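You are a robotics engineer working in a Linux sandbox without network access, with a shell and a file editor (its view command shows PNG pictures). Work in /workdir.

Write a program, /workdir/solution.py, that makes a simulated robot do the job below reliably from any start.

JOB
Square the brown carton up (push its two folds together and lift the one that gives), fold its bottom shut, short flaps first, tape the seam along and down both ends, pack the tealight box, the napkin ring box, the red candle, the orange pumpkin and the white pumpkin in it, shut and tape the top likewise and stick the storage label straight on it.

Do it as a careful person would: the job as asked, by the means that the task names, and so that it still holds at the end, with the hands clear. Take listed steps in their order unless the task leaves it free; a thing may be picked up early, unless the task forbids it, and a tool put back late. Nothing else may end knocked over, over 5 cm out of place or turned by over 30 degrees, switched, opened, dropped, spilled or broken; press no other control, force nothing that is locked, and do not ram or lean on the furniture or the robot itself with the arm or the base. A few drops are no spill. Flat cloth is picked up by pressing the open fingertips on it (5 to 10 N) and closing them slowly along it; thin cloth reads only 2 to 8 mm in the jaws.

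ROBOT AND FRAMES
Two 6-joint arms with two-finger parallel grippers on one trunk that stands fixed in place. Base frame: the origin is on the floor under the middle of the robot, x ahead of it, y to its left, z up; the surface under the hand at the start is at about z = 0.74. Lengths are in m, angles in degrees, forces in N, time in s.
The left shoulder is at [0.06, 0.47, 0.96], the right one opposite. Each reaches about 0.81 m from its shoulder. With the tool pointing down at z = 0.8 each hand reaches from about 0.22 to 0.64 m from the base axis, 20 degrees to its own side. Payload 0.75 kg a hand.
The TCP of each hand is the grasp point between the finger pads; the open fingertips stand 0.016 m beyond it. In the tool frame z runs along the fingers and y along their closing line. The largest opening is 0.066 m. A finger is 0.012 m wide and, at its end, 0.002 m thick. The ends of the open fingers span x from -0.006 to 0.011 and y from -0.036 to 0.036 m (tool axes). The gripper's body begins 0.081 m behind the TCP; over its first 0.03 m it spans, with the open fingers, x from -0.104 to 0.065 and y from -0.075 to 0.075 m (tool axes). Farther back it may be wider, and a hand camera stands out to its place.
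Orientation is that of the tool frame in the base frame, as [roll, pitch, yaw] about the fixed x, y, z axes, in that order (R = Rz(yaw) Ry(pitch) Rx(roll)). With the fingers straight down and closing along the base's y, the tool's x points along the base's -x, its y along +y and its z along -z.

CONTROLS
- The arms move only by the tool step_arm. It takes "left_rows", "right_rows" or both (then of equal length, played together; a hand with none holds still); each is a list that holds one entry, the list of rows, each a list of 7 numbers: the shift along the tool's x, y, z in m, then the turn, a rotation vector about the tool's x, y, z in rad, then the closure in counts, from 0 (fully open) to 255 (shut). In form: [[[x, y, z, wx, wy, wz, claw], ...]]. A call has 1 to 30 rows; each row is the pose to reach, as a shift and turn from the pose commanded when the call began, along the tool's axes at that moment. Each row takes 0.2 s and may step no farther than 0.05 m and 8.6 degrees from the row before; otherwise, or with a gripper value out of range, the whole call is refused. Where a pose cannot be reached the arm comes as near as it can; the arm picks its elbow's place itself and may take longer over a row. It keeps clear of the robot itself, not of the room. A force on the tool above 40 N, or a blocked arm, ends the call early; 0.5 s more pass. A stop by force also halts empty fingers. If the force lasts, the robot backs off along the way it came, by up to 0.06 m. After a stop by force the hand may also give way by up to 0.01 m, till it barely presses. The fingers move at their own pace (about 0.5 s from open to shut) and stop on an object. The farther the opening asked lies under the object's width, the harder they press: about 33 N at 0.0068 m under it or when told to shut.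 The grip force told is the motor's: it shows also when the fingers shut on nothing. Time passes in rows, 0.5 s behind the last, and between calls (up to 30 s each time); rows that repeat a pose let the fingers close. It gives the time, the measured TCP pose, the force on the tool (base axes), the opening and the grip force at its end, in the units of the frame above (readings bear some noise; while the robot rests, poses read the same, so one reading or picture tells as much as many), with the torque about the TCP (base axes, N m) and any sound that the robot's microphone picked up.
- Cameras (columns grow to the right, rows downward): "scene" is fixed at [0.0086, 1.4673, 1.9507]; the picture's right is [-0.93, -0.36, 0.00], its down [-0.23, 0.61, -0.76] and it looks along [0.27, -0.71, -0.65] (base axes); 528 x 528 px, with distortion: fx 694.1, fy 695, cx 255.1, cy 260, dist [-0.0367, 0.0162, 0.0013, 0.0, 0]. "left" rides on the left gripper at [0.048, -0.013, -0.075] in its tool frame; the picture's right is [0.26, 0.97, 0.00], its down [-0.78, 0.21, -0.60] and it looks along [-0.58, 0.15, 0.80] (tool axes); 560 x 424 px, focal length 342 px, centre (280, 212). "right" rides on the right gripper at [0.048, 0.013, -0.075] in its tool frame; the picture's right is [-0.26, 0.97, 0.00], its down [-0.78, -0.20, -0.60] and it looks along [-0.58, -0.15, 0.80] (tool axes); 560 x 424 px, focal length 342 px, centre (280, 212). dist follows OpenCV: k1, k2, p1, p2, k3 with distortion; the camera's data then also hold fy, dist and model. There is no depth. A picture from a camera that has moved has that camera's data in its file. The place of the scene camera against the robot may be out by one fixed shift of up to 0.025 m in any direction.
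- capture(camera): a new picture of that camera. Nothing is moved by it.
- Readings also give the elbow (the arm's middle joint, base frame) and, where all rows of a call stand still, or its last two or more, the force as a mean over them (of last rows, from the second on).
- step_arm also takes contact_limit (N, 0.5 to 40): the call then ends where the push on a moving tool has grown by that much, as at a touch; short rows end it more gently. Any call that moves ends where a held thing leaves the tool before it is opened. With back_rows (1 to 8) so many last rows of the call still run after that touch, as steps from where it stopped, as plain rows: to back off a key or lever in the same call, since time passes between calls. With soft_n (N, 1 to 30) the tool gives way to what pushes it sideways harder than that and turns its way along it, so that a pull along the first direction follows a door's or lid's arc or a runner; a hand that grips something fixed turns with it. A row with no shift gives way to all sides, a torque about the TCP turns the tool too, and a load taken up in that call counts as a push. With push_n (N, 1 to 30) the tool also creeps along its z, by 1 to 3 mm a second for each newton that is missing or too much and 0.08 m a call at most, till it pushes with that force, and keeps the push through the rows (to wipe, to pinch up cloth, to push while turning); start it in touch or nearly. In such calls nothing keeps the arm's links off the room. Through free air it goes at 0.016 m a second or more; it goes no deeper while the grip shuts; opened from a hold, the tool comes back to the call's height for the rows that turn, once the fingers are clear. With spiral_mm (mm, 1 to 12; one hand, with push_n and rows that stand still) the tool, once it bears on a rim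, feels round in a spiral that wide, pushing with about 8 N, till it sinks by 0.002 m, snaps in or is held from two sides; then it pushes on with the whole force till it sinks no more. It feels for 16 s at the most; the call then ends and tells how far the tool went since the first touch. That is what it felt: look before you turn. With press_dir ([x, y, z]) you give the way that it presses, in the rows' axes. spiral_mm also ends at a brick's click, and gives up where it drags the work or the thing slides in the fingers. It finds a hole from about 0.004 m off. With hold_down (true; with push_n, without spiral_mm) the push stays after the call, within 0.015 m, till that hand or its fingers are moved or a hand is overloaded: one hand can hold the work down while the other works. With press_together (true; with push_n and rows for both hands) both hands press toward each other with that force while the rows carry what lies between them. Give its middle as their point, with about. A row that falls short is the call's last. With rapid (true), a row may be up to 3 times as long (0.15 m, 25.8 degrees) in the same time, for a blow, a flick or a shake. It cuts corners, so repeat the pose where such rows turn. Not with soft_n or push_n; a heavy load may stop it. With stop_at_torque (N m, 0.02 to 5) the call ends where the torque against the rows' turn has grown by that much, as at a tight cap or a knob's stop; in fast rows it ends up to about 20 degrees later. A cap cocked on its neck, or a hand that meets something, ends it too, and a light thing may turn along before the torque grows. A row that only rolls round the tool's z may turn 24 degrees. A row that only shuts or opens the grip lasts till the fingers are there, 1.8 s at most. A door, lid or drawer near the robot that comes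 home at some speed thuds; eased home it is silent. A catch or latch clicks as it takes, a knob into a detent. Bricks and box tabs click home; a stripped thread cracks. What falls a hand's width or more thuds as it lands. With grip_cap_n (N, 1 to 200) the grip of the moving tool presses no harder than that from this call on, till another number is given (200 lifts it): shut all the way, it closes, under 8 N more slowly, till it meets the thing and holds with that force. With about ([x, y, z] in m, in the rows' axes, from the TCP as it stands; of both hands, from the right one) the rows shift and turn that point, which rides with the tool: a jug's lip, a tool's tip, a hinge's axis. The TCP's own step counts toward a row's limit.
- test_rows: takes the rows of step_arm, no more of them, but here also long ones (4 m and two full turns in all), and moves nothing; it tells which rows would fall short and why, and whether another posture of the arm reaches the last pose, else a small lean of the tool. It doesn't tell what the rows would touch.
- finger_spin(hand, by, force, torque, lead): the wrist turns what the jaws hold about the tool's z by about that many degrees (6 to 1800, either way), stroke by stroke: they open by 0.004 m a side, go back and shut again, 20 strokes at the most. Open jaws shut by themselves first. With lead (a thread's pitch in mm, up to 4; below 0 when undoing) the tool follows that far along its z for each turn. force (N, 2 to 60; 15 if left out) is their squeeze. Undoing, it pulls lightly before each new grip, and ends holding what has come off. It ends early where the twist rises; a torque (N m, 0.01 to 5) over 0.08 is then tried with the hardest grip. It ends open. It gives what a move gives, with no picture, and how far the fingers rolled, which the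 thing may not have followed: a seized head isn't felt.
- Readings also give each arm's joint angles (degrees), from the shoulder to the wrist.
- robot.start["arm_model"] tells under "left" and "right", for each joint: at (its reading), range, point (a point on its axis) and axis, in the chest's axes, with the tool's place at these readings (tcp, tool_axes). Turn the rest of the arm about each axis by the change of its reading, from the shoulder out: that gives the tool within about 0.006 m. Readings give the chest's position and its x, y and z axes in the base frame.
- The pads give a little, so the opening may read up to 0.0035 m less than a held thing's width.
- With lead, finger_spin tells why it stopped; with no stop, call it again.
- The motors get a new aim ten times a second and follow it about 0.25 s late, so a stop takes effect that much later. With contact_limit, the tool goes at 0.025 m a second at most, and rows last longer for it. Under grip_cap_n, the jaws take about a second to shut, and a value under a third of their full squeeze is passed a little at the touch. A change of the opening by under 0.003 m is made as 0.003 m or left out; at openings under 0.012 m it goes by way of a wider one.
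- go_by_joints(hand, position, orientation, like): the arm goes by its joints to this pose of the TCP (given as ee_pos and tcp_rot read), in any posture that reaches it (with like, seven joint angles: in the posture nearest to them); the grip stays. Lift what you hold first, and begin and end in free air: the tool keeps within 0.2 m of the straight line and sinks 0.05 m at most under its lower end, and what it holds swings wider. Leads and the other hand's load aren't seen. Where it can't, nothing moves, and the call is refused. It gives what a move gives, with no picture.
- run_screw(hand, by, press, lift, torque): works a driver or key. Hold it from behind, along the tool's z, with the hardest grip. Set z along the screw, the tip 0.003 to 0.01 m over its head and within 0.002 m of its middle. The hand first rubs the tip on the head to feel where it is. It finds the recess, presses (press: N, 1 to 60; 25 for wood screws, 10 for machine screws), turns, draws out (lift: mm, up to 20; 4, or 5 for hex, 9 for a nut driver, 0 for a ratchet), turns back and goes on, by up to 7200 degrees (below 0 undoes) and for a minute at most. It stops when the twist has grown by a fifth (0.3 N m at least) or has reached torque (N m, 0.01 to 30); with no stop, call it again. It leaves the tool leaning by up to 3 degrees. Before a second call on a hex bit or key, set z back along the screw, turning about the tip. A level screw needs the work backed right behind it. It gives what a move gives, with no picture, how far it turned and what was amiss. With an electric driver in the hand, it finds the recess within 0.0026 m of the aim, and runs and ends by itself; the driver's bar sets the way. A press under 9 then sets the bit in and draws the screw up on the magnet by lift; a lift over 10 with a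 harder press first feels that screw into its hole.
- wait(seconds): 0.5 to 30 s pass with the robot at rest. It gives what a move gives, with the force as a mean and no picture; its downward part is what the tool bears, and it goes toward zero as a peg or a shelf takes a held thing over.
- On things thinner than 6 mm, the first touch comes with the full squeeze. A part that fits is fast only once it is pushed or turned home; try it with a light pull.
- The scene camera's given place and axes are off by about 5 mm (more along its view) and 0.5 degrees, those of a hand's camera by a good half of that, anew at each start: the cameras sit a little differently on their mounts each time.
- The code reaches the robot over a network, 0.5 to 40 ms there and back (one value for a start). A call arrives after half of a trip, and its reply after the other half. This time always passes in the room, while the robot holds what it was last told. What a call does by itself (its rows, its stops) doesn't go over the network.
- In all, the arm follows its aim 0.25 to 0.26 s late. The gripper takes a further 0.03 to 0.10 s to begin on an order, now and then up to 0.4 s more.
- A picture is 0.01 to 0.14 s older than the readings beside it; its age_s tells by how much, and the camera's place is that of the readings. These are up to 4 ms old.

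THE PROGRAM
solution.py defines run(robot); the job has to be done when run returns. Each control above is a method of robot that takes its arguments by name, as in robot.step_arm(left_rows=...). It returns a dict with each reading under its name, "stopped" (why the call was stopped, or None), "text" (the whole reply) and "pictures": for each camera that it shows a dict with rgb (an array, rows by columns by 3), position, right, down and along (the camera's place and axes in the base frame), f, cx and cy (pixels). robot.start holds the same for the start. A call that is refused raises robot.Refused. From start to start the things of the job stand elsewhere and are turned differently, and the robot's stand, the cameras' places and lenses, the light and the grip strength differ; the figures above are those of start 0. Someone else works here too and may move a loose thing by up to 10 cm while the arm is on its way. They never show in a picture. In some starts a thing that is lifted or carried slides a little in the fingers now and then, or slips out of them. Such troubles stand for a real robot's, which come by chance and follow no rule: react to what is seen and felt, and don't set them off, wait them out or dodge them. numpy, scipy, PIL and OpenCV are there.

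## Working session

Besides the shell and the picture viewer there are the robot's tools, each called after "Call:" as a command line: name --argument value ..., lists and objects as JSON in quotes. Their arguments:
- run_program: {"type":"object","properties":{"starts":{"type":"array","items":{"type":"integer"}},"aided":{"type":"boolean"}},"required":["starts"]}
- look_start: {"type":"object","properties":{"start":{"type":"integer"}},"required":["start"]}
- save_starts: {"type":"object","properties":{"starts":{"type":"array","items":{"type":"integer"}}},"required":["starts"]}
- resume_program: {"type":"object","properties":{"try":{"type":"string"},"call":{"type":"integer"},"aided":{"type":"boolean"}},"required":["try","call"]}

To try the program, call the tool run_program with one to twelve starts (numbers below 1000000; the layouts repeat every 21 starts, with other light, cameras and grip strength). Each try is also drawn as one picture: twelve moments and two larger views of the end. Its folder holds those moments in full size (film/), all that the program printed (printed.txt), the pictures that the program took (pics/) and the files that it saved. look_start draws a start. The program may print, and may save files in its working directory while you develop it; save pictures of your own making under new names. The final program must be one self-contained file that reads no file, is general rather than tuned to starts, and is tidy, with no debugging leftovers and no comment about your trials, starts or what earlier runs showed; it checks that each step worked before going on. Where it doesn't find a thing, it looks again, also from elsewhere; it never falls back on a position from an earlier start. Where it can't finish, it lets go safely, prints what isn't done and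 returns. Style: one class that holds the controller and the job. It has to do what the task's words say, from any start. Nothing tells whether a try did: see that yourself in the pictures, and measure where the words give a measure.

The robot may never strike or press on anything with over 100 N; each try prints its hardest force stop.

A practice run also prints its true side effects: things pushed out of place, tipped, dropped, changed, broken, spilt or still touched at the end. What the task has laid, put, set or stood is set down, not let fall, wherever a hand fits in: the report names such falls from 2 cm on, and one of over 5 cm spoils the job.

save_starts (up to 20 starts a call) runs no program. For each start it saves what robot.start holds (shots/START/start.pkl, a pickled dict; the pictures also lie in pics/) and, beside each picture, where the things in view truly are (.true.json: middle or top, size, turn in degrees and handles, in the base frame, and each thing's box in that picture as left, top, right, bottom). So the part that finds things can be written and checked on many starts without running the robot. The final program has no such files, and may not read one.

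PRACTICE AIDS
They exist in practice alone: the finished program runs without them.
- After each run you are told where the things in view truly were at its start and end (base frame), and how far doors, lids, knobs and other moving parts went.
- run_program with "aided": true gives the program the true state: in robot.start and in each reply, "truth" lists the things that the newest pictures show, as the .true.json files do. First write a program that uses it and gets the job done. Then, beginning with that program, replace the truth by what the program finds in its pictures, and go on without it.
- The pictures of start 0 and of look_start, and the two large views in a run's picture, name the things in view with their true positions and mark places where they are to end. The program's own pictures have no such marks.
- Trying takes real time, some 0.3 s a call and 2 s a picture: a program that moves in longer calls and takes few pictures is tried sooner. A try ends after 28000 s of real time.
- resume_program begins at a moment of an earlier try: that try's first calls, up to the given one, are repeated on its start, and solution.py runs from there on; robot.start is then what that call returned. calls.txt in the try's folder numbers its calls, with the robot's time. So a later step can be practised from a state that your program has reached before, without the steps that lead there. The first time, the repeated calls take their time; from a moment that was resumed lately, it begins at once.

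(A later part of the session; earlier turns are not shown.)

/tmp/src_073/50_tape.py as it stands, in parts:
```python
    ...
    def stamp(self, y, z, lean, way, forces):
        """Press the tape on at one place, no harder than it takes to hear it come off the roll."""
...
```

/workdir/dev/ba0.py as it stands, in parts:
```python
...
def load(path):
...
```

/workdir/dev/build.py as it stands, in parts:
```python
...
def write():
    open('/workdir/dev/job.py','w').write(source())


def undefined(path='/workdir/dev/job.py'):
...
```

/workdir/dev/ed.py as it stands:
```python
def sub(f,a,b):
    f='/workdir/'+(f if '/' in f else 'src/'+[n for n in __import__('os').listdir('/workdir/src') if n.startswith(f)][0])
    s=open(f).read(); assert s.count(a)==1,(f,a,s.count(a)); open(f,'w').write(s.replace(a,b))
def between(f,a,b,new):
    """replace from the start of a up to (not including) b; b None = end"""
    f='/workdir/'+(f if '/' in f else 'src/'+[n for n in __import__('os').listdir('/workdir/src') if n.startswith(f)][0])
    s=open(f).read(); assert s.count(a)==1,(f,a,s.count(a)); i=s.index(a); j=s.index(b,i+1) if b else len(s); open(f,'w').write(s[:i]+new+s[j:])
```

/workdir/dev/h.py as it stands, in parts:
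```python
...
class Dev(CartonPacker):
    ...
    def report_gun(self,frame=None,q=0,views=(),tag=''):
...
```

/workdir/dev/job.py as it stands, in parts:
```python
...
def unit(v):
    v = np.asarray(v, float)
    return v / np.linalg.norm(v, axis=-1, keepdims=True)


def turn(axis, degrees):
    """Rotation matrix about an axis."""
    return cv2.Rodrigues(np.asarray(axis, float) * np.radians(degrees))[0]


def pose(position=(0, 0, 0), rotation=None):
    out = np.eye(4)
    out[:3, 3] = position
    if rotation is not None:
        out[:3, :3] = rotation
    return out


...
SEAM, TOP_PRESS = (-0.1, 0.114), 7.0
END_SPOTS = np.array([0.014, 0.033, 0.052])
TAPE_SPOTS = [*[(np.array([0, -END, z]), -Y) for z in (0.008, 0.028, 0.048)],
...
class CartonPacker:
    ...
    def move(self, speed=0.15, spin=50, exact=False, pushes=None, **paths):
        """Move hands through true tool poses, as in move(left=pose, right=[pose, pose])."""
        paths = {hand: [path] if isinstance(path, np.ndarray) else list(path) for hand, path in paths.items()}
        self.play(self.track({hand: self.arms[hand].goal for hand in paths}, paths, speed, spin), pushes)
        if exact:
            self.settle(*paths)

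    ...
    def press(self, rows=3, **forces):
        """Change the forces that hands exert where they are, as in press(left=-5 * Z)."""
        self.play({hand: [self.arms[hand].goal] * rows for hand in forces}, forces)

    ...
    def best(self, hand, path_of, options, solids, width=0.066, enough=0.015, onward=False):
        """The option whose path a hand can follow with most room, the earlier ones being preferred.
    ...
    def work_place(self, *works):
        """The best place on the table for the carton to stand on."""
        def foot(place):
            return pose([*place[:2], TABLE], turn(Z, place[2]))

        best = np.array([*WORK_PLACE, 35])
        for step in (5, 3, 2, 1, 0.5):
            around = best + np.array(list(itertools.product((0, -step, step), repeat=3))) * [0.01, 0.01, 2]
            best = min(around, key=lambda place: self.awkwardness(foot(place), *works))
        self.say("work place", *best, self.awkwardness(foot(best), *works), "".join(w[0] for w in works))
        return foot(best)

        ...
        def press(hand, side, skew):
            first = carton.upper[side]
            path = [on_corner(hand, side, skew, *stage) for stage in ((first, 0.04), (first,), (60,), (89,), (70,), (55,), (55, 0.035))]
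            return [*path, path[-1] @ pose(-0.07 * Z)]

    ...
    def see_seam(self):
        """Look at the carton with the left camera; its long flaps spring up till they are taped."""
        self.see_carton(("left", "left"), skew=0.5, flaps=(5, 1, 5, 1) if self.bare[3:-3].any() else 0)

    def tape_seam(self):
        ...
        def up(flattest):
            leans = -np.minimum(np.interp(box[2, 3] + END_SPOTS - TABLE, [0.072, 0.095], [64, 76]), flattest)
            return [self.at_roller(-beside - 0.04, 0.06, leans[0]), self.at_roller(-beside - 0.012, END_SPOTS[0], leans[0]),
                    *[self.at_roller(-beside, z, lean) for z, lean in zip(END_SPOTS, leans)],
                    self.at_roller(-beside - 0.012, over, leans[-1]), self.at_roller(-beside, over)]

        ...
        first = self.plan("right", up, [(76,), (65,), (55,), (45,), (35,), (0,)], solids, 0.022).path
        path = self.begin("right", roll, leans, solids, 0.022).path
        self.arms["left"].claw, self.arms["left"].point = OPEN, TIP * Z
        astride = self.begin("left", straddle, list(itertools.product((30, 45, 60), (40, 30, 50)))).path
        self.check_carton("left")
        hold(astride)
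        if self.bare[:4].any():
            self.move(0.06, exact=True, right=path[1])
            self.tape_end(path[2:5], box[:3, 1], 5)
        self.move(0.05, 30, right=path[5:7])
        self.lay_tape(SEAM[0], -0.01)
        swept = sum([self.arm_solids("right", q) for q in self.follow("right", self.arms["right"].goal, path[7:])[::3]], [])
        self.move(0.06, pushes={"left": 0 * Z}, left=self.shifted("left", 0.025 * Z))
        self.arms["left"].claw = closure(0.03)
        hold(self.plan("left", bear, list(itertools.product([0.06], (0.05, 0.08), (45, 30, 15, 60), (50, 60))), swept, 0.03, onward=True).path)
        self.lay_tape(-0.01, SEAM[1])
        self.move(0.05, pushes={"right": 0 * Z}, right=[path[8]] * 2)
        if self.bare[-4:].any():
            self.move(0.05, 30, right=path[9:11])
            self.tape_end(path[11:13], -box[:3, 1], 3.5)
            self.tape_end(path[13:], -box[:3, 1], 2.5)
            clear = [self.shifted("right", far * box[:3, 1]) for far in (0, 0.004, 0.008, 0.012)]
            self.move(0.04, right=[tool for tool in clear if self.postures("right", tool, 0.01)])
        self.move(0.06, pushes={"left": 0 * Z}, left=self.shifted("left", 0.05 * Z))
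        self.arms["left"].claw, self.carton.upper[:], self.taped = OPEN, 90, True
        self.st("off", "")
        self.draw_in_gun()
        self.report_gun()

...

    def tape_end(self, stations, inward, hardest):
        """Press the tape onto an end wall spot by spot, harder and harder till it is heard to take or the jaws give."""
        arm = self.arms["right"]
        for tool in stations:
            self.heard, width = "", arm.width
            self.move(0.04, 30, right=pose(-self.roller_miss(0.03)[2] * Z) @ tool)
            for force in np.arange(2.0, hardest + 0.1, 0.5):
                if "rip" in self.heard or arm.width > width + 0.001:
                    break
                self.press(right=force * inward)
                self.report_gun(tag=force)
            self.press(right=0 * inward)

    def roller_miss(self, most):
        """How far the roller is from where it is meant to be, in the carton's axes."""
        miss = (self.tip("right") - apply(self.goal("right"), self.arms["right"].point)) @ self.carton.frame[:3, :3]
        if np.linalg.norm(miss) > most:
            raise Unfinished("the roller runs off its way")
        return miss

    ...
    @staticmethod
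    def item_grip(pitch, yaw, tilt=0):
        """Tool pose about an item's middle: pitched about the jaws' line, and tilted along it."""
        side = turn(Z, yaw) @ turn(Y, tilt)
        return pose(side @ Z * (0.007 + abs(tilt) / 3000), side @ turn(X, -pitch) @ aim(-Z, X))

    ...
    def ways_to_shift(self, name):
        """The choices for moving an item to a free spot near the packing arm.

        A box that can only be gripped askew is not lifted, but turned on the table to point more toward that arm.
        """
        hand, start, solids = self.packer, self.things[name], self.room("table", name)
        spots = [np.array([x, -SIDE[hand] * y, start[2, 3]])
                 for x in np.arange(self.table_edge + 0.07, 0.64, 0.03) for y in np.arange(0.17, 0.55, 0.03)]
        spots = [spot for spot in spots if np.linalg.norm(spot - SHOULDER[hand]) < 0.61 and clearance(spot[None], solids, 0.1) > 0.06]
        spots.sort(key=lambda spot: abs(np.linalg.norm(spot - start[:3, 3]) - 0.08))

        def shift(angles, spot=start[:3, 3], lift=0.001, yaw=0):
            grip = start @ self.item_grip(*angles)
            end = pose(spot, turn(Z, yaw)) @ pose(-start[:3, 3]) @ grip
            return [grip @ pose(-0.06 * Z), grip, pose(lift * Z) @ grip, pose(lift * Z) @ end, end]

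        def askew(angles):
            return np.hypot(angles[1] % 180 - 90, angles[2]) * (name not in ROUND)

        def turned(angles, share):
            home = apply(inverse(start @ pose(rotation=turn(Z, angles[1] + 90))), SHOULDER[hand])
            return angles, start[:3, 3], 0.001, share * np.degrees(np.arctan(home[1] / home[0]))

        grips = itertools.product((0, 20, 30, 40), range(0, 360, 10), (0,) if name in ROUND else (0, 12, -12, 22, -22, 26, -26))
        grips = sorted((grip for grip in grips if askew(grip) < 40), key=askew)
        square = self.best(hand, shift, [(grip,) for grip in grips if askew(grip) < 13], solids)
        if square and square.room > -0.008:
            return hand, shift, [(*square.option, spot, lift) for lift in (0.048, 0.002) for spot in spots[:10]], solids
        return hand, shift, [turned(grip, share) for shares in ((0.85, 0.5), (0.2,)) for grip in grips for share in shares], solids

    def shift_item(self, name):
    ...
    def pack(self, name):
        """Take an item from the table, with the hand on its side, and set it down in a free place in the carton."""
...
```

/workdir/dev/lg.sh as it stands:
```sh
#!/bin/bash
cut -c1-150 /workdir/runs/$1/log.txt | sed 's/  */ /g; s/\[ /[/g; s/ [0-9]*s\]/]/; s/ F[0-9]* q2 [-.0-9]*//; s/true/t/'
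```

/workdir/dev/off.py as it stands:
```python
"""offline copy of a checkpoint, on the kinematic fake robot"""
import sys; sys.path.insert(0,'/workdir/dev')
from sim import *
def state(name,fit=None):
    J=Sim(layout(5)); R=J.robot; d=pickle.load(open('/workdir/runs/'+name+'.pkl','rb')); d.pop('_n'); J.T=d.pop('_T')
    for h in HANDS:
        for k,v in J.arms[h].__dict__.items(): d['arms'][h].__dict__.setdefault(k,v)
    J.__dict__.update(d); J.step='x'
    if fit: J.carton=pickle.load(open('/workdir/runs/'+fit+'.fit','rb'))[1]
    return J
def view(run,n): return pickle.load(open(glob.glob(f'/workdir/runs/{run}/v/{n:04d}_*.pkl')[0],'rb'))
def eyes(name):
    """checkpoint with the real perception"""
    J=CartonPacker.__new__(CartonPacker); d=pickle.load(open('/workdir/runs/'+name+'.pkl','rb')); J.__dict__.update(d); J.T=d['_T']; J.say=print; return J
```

```bash
cd /workdir/dev; python3 -c "
import pickle,re; s=pickle.load(open('/workdir/shots/5/start.pkl','rb'))
print(re.findall(r'range.{3}(\[.*?\])',s['arm_model'])[:7])"; for s in 41 45; do echo == $s; sh lg.sh 107_start$s | sed -n '/STEP seal2/,/TROUBLE.*cover/p' | sed -n '/rips \[-10\. /,/tuck/p' | cut -c1-110 | head -18; done; for s in 44 50; do echo == $s; sh lg.sh 107_start$s | sed -n '/STEP seal2/,/TROUBLE.*cover/p' | sed -n '/plan right up/,/ set /p' | cut -c1-100| grep -v "plan left\|check\|hold" | head -13; done; echo == 49;  sh lg.sh 107_start49 | sed -n '/^\[76[4-9]/,/TROUBLE.*cover/p' | cut -c1-130 | grep -v "see tape" | head -14
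```

```text
== 41
[696] rips [-10. -3. 14. 34. 54. 76. 92. 114.]
[698] !! step_arm None ['the left forearm leant on something, up to 5 N']
[700] 2.0 [-3 133 40] t [13 139 28] sw [5 -4] w22.6 
[701] 2.5 [-4 132 39] t [12 139 26] sw [6 -4] w22.7 
[702] 3.0 [0 126 40] t [13 138 22] sw [5 -7] w23.3 
[703] 3.5 [1 124 41] t [14 139 18] sw [5 -8] w23.4 
[706] 2.0 [3 124 17] t [14 139 -5] sw [5 -8] w23.4 
[707] 2.5 [1 123 15] t [13 140 -9] sw [5 -9] w23.4 
[708] 3.0 [1 123 15] t [14 139 -8] sw [6 -9] w23.5 
[709] 3.5 [2 122 16] t [15 140 -8] sw [6 -9] w23.5 
[712] off btf=90.2 ftf=90.3 ltf=90.0 lw=88.0 rtf=90.0 
[714] !! step_arm None ['heard: snap']
[714] tuck 85.1834 55.2431 55.1834 62 11.1309
== 45
[778] rips [-10. 7. 27. 51. 67. 88. 104.]
[782] 2.0 [-4 137 40] t [-5 137 41] sw [1 -1] w21.7 
[783] 2.5 [-4 137 40] t [-3 138 40] sw [2 -1] w21.7 
[784] 3.0 [-1 132 40] t [-2 138 33] sw [2 -4] w22.2 
[785] 3.5 [0 127 40] t [0 137 29] sw [3 -6] w23.0 
[788] 2.0 [2 126 17] t [1 138 5] sw [2 -7] w23.0 
[789] 2.5 [2 126 17] t [1 137 4] sw [3 -7] w23.0 
[790] 3.0 [1 125 17] t [0 137 4] sw [2 -7] w23.0 
[791] 3.5 [1 125 17] t [0 136 5] sw [2 -7] w23.0 
[794] 2.0 [3 125 10] t [1 136 -3] sw [2 -7] w23.0 
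[795] 2.5 [3 124 10] t [0 136 -3] sw [2 -7] w23.0 
[798] off btf=90.2 ftf=90.3 ltf=90.0 rtf=90.0 rw=89.3 
[800] !! step_arm None ['heard: snap']
[800] tuck 90.4928 53.1 60.4928 20 11.1124
== 44
[679] plan right up [76] 50
[679] plan right roll [65, 0, 15] 15
[693] 2.0 [0 -135 17] t [-3 -135 19] sw [0 0] w21.8 
[694] 2.5 [1 -135 17] t [-1 -135 18] sw [1 0] w21.8 
[695] 3.0 [1 -135 17] t [0 -135 19] sw [1 0] w21.8 rip
[698] 2.0 [0 -135 30] t [-1 -135 32] sw [1 0] w21.8 
[699] 2.5 [0 -135 31] t [-1 -135 32] sw [1 0] w21.8 
[700] 3.0 [1 -135 31] t [0 -135 33] sw [1 0] w21.8 
[701] 3.5 [1 -134 31] t [0 -135 33] sw [1 0] w21.8 
[702] 4.0 [1 -134 32] t [0 -135 32] sw [1 0] w21.8 
[703] 4.5 [2 -134 32] t [0 -135 32] sw [1 0] w21.8 
[704] 5.0 [1 -134 32] t [-1 -135 31] sw [0 1] w21.8 
[707] 2.0 [0 -134 55] t [-2 -134 56] sw [0 0] w21.8 
== 50
[626] plan right up [76] 50
[626] plan right roll [60, 15, 15] 19
[639] 2.0 [0 -130 14] t [-2 -135 21] sw [0 -1] w21.8 
[640] 2.5 [0 -130 15] t [-2 -135 21] sw [0 -1] w21.8 
[641] 3.0 [0 -130 15] t [-2 -135 21] sw [0 -1] w21.8 
[642] 3.5 [0 -130 15] t [-1 -135 20] sw [0 -1] w21.8 
[643] 4.0 [0 -130 15] t [-1 -135 20] sw [0 -1] w21.8 rip
[646] 2.0 [-1 -130 31] t [0 -136 37] sw [0 -1] w21.8 
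[647] 2.5 [-1 -130 31] t [-1 -135 36] sw [0 0] w21.8 
[648] 3.0 [-1 -130 31] t [0 -135 38] sw [0 -1] w21.8 
[649] 3.5 [-1 -130 32] t [0 -136 36] sw [0 0] w21.8 
[650] 4.0 [-1 -130 32] t [0 -135 38] sw [0 -1] w21.8 
[651] 4.5 [0 -130 31] t [0 -135 38] sw [0 -1] w21.8 
== 49
[764] [-143 -503 -21] t [-140 -496 -17] sw [2 1] w21.8 ripsnap
[771] gun back 0.0043 0.8875 [0. 0. 1.]
[777] carton q0.57 err [0. -2. 0.] y-0.3 skew 1.0 [72. 91. 90. 91.]
[777] btf=90.2 ftf=90.3 ltf=90.0 rtf=90.0 rw=89.4 C(451 16 797 y-52 t90)
[783] tape . . . 72 70 71 73 73 73 73 76 73 74 72 74 . . .
[783] tape . . . 54 54 51 48 43 38 32 29 25 21 23 . . . .
[783] tape . . . 55 56 58 60 63 64 64 66 68 70 71 71 81 82 70
[783] tape 50 43 40 6 6 7 8 10 . . . . . . . . . .
[783] TROUBLE 2 seal2 the tape does not cover the seam and both ends @ seal:2511 check_tape:2108Traceback (most recent call last):
  File "<string>", line 3, in <module>
    print(re.findall(r'range.{3}(\[.*?\])',s['arm_model'])[:7])
          ~~~~~~~~~~^^^^^^^^^^^^^^^^^^^^^^^^^^^^^^^^^^^^^^
    return _compile(pattern, flags).findall(string)
           ~~~~~~~~~~~~~~~~~~~~~~~~~~~~~~~~^^^^^^^^
TypeError: expected string or bytes-like object, got 'dict'
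```

```bash
cd /workdir/dev; python3 -c "
import pickle,re; s=pickle.load(open('/workdir/shots/5/start.pkl','rb'))
print(re.findall(r'range.{3}(\[.*?\]+)',str(s['arm_model']))[:7])"; for s in 41 43 44 45 46 48 49 50 51; do echo -n "$s: "; sh lg.sh 107_start$s | sed -n '/STEP fold_short_flaps2/,/STEP lay_label/p' | grep -E "grasp|plan right roll|gain|work place|TROUBLE" | sed 's/^\[[0-9]*\] //; s/TROUBLE.*/TR/; s/plan right //; s/work place/wp/; s/grasp tape gun [0-9.]*/G/; s/\(\.[0-9][0-9][0-9]\)[0-9]*/\1/g; s/0\././g' | cut -c1-100 | tr '\n' '|'; echo; done;  sh lg.sh 107_start41 | sed -n '/^\[79[0-9]/,/TROUBLE.*cover/p' | sed -n '/rips \[-10\./,$p' | grep -v "see tape" | cut -c1-110 | head -24
```

```text
['[[-175.0, 175.0]', '[[-175.0, 175.0]']
41: wp .375 -.055 35.0 .002 ft|gain folding .002|wp .41 -.085 27.0 .031 t|gain taping .040|G 2.3|roll [70, 0, 15] 19|TR|wp .405 -.08 27.0 .034 t|gain taping .009|G 2.2|TR|wp .405 -.085 27.0 .031 t|gain taping .001|G 19.5|roll [65, 15, 15] 19|TR|wp .405 -.08 27.0 .036 t|gain taping .001|G 19.7|roll [65, 15, 15] 20|
43: wp .38 -.055 35.0 .002 ft|gain folding .002|wp .38 -.055 35.0 .002 t|gain taping .003|G 3.6|roll [65, 0, 15] 16|
44: wp .43 -.085 32.0 .008 ft|gain folding .031|wp .43 -.055 35.0 .005 t|gain taping .029|G 28.0|roll [65, 0, 15] 15|TR|TR|wp .43 -.055 35.0 .005 t|gain taping .031|G 28.0|roll [65, 15, 15] 18|
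45: wp .38 -.055 35.0 .002 ft|gain folding .000|wp .38 -.055 35.0 .002 t|gain taping .001|G 27.1|roll [65, 0, 15] 15|TR|wp .465 -.07 33.0 .010 t|gain taping .052|G 27.0|roll [80, 0, 15] 21|
46: wp .365 -.055 35.0 .001 ft|gain folding .001|wp .465 -.03 37.0 .025 t|gain taping .044|G 23.3|roll [80, 0, 15] 15|
48: wp .38 -.055 35.0 .002 ft|gain folding .001|wp .38 -.055 35.0 .002 t|gain taping .005|G 33.2|roll [65, 0, 15] 19|
49: wp .38 -.055 35.0 .002 ft|gain folding .000|wp .38 -.055 35.0 .002 t|gain taping .000|G 27.5|roll [65, 15, 15] 15|TR|TR|wp .38 -.055 35.0 .002 t|gain taping .000|G 27.6|roll [65, 15, 15] 16|
50: wp .365 -.055 35.0 .001 ft|gain folding .007|wp .365 -.055 35.0 .001 t|gain taping .005|G 33.3|roll [60, 15, 15] 19|TR|wp .365 -.055 35.0 .001 t|gain taping .006|G 33.2|roll [60, 15, 15] 20|
51: wp .38 -.055 35.0 .002 ft|gain folding .001|wp .38 -.055 35.0 .002 t|gain taping .000|G 27.0|roll [60, 15, 15] 19|
[889] rips [-10. 8. 34. 51. 68. 87. 109.]
[893] 2.0 [-3 135 41] t [4 138 35] sw [2 -2] w21.8 
[894] 2.5 [-4 134 41] t [5 138 34] sw [3 -2] w22.0 rip
[897] 2.0 [0 135 20] t [8 138 15] sw [3 -2] w22.0 
[898] 2.5 [-2 134 21] t [9 136 15] sw [3 -2] w22.1 
[899] 3.0 [-2 133 21] t [9 138 12] sw [4 -3] w22.1 
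[900] 3.5 [1 131 21] t [9 138 10] sw [3 -4] w22.6 
[903] 2.0 [-1 129 1] t [9 137 -12] sw [4 -5] w22.6 
[904] 2.5 [-1 129 1] t [7 137 -12] sw [3 -5] w22.6 
[907] off btf=90.2 ftf=90.3 ltf=90.0 rtf=90.0 rw=88.0 C(485 -37 797 y-62 t90)
[909] !! step_arm None ['heard: snap']
[910] tuck 85.0509 61.7 6.2627 65 11.1738
[912] [-377 -452 234] t [-374 -463 226] sw [2 -3] w22.6 snap
[912] plan right lay [68, 0, 7] 28
[915] [14 -328 -22] t [14 -328 -34] sw [1 -4] w22.6 snap
[922] gun back 0.0065 0.2805 [0. 0. 1.]
[928] carton q0.48 err [-7. -0. -1.] y-0.1 skew 1.7 [87. 90. 87. 90.]
[928] btf=90.2 ftf=90.3 ltf=90.0 rtf=90.0 rw=88.0 C(485 -37 797 y-62 t90)
[934] tape . . . 64 63 68 67 67 66 71 70 75 69 74 75 . . .
[934] tape . . . 57 57 55 53 50 48 42 39 33 28 27 24 . . .
[934] tape . . . . . . 51 58 61 64 66 64 70 68 70 75 75 6
[934] tape 29 30 31 8 5 5 5 7 7 10 12 15 15 19 26 . . .
[940] tape . . . 64 63 68 67 67 66 71 70 75 69 74 75 . . .
[940] tape . . . 57 57 55 53 50 48 42 39 33 28 27 24 . . .
```

```bash
cd /workdir/dev; python3 -c "
import pickle,re; s=pickle.load(open('/workdir/shots/5/start.pkl','rb'))
print(s['arm_model']['left']['range'])"; for r in 107 101; do for d in ../runs/${r}_*; do for s in "seal\$" "seal2"; do sh lg.sh $(basename $d) | sed -n "/STEP $s/,\$p" | grep -m1 -E "^\[[0-9]+\] 2\.0 " | sed 's/.*2\.0 \[[-0-9]* [-0-9]* \([-0-9]*\)\] t \[[-0-9]* [-0-9]* \([-0-9]*\)\].*/\1>\2/' | tr '\n' ' '; done; echo -n "| "; done; done
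```

```text
[[-175.0, 175.0], [-104.0, 70.0], [0.0, 0.0], [2.0, 178.0], [-175.0, 175.0], [-105.0, 126.0], [-175.0, 175.0]]
14>14 15>10 | 16>12 16>16 | 16>11 17>19 | 14>11 16>13 | 16>13 17>15 | 14>16 | 16>12 11>6 | 16>12 12>7 | 13>15 14>21 | 14>15 16>16 | 17>12 17>14 | 16>14 | 17>13 14>10 | 13>13 17>17 | 14>13 15>17 | 17>16 12>11 | 15>4 | 16>20 14>18 | 14>6 14>12 | 14>11 14>11 | 
```

```bash
cd /workdir/dev && python3 - <<'E'
from ed import *
sub('10','END_SPOTS = np.array([0.014, 0.033, 0.052])','END_SPOTS = np.array([0.009, 0.018, 0.032, 0.052])')
sub('50','[0.072, 0.095], [64, 76]','[0.06, 0.095], [58, 76]')
sub('50','''            self.tape_end(path[2:5], box[:3, 1], 5)
        self.move(0.05, 30, right=path[5:7])
''','''            taken = self.stamp(path[2], box[:3, 1], 4.5)
            for tool in path[3 + taken:6]:
                self.stamp(tool, box[:3, 1], 5)
        self.move(0.05, 30, right=path[6:8])
''')
sub('50','self.arms["right"].goal, path[7:])[::3]]','self.arms["right"].goal, path[8:])[::3]]')
sub('50','right=[path[8]] * 2)','right=[path[9]] * 2)')
sub('50','''            self.move(0.05, 30, right=path[9:11])
            self.tape_end(path[11:13], -box[:3, 1], 3.5)
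            self.tape_end(path[13:], -box[:3, 1], 2.5)
''','''            self.move(0.05, 30, right=path[10:12])
            for tool, hardest in zip(path[12:], (3.5, 3.5, 2.5)):
                self.stamp(tool, -box[:3, 1], hardest)
''')
between('50','    def tape_end(','    def roller_miss(','''    def stamp(self, tool, inward, hardest):
        """Press the tape onto a spot of an end wall, harder and harder till the jaws give or it is heard to take; tell whether it is."""
        arm = self.arms["right"]
        self.heard, width = "", arm.width
        self.move(0.04, 30, right=pose(-self.roller_miss(0.03)[2] * Z) @ tool)
        for force in np.arange(2.0, hardest + 0.1, 0.5):
            if "rip" in self.heard or arm.width > width + 0.001:
                break
            self.press(right=force * inward)
            self.report_gun(tag=force)
        self.press(right=0 * inward)
        return "rip" in self.heard

''')
sub('50','if self.bare[3:-3].any() else 0)','if self.bare[3:-3].any() and not self.taped else 0)')
sub('60','''    def item_grip(pitch, yaw, tilt=0):
        """Tool pose about an item's middle: pitched about the jaws' line, and tilted along it."""
        side = turn(Z, yaw) @ turn(Y, tilt)
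        return pose(side @ Z * (0.007 + abs(tilt) / 3000), side @ turn(X, -pitch) @ aim(-Z, X))''','''    def item_grip(pitch, yaw, tilt=0, short=0):
        """Tool pose about an item's middle, or short of it: pitched about the jaws' line, and tilted along it."""
        side = turn(Z, yaw) @ turn(Y, tilt)
        return pose(side @ [0, short, 0.007 + abs(tilt) / 3000 + min(short, 0.008)], side @ turn(X, -pitch) @ aim(-Z, X))''')
sub('60','''but turned on the table to point more toward that arm.
''','''but turned on the table to point more toward that arm.
        An item that only the fingertips reach is drawn nearer.
''')
sub('60','''        return hand, shift, [turned(grip, share) for shares in ((0.85, 0.5), (0.2,)) for grip in grips for share in shares], solids
''','''        turning = hand, shift, [turned(grip, share) for shares in ((0.85, 0.5), (0.2,)) for grip in grips for share in shares], solids
        if self.best(*turning):
            return turning
        nearer = start[:3, 3] + 0.045 * unit((SHOULDER[hand] - start[:3, 3]) * [1, 1, 0])
        far = itertools.product((0.004, 0.012, 0.018, 0.024 if name in ROUND else 0.04), (50, 60), range(0, 360, 10))
        return hand, shift, [((pitch, yaw, 0, short), nearer) for short, pitch, yaw in far if askew((pitch, yaw, 0)) < 35], solids
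''')
E
python3 -c "import build; build.write(); print(build.undefined())"; cat > x_u.py <<'E'
from off import *
import time
for name,yaw in (('red candle',0),('orange pumpkin',0),('tealight box',-30),('tealight box',10),('tealight box',60)):
  for r in (.72,.74,.755,.765,.78):
    J=state('107_start47/set_upright'); J.packer='left'; log=[]; t=time.time()
    J.things['red candle']=J.things[name].copy(); J.things[name]=pose([*(SHOULDER['left']+r*turn(Z,-31)@X)[:2],TABLE+REST_HEIGHT[name]],turn(Z,yaw))
    J.say=lambda *a: log.append(f'{a[2]}{a[3][:1 if a[2]=="shift" else 2]}:{a[4]}' if a[0]=='plan' and a[2]!='lower' else ''); J.st=lambda *a:0
    J.locate=lambda *a:0; J.come_to=lambda h,n,a: a(); J.fake_width=.045; J.put_in=lambda *a:0
    try: J.pack(name); res='ok'
    except Unfinished as e: res=str(e)[14:]
    print(name[:3],yaw,r,*[l for l in log if l],res,round(time.time()-t),flush=True)
E
timeout 560 python3 x_u.py 2>&1 | cut -c1-170
```

```text
([], [])
red 0 0.72 shift[(50, 40, 0, 0.004)]:23 take[30, 40]:44 ok 4
red 0 0.74 shift[(60, 40, 0, 0.018)]:26 take[40, 40]:49 ok 4
red 0 0.755 shift[(60, 70, 0, 0.024)]:18 take[40, 60]:50 ok 4
red 0 0.765 has no reach for its shift 2
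red 0 0.78 has no reach for its shift 2
ora 0 0.72 shift[(50, 40, 0, 0.004)]:23 take[30, 40]:44 ok 5
ora 0 0.74 shift[(60, 40, 0, 0.018)]:26 take[40, 40]:49 ok 4
ora 0 0.755 shift[(60, 70, 0, 0.024)]:18 take[40, 60]:50 ok 4
ora 0 0.765 has no reach for its shift 2
ora 0 0.78 has no reach for its shift 2
tea -30 0.72 shift[(40, 120, 22)]:50 shift[(40, 70, -22)]:50 shift[(40, 120, 22)]:50 has no reach for its take 3
tea -30 0.74 shift[(60, 70, 0, 0.018)]:23 shift[(40, 90, 0)]:15 take[0, 90]:50 ok 3
tea -30 0.755 shift[(50, 70, 0, 0.04)]:26 shift[(40, 90, 0)]:15 take[0, 90]:50 ok 2
tea -30 0.765 shift[(50, 100, 0, 0.04)]:28 shift[(40, 60, -22)]:50 shift[(40, 100, 22)]:50 has no reach for its take 2
tea -30 0.78 has no reach for its shift 1
tea 10 0.72 shift[(40, 80, 22)]:50 shift[(40, 90, 22)]:50 shift[(40, 110, 22)]:50 has no reach for its take 2
tea 10 0.74 shift[(50, 60, 0, 0.018)]:26 shift[(40, 90, 12)]:18 take[0, 90]:41 ok 2
tea 10 0.755 shift[(50, 60, 0, 0.04)]:21 shift[(40, 80, 12)]:50 shift[(40, 80, 0)]:13 take[0, 90]:50 ok 3
tea 10 0.765 shift[(50, 60, 0, 0.04)]:28 shift[(40, 90, 22)]:50 shift[(40, 100, 22)]:50 has no reach for its take 2
tea 10 0.78 has no reach for its shift 1
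tea 60 0.72 has no reach for its shift 1
tea 60 0.74 has no reach for its shift 1
tea 60 0.755 has no reach for its shift 1
tea 60 0.765 has no reach for its shift 1
tea 60 0.78 has no reach for its shift 1
```

```bash
cd /workdir; ls; ls dev src; wc -l src/*.py
```

```text
dev
pics
runs
shots
solution.py
src
start0
dev:
__pycache__
ba0.py
ba1.py
build.py
cal
design_survey.py
dr.sh
dry.py
ed.py
geo.py
go.py
h.py
job.py
kin.py
layouts.py
lg.sh
mont.py
off.py
rd.py
s.sh
sim.py
sim_stubs.py
sum.sh
t_spot.py
tp.sh
tv.sh
views.py
x_drag.py
x_e.py
x_long.py
x_pack.py
x_path.py
x_pry.py
x_stand.py
x_t.py
x_t1.py
x_t2.py
x_t3.py
x_t4.py
x_tape.py
x_turn.py
x_u.py
x_w.py
x_w2.py

src:
00_head.py
10_ctrl.py
15_plan.py
20_calib.py
30_see.py
35_things.py
40_carton.py
50_tape.py
60_pack.py
70_label.py
90_job.py
   247 src/00_head.py
   468 src/10_ctrl.py
   189 src/15_plan.py
   121 src/20_calib.py
   202 src/30_see.py
    96 src/35_things.py
   450 src/40_carton.py
   425 src/50_tape.py
   182 src/60_pack.py
   113 src/70_label.py
   100 src/90_job.py
  2593 total
```

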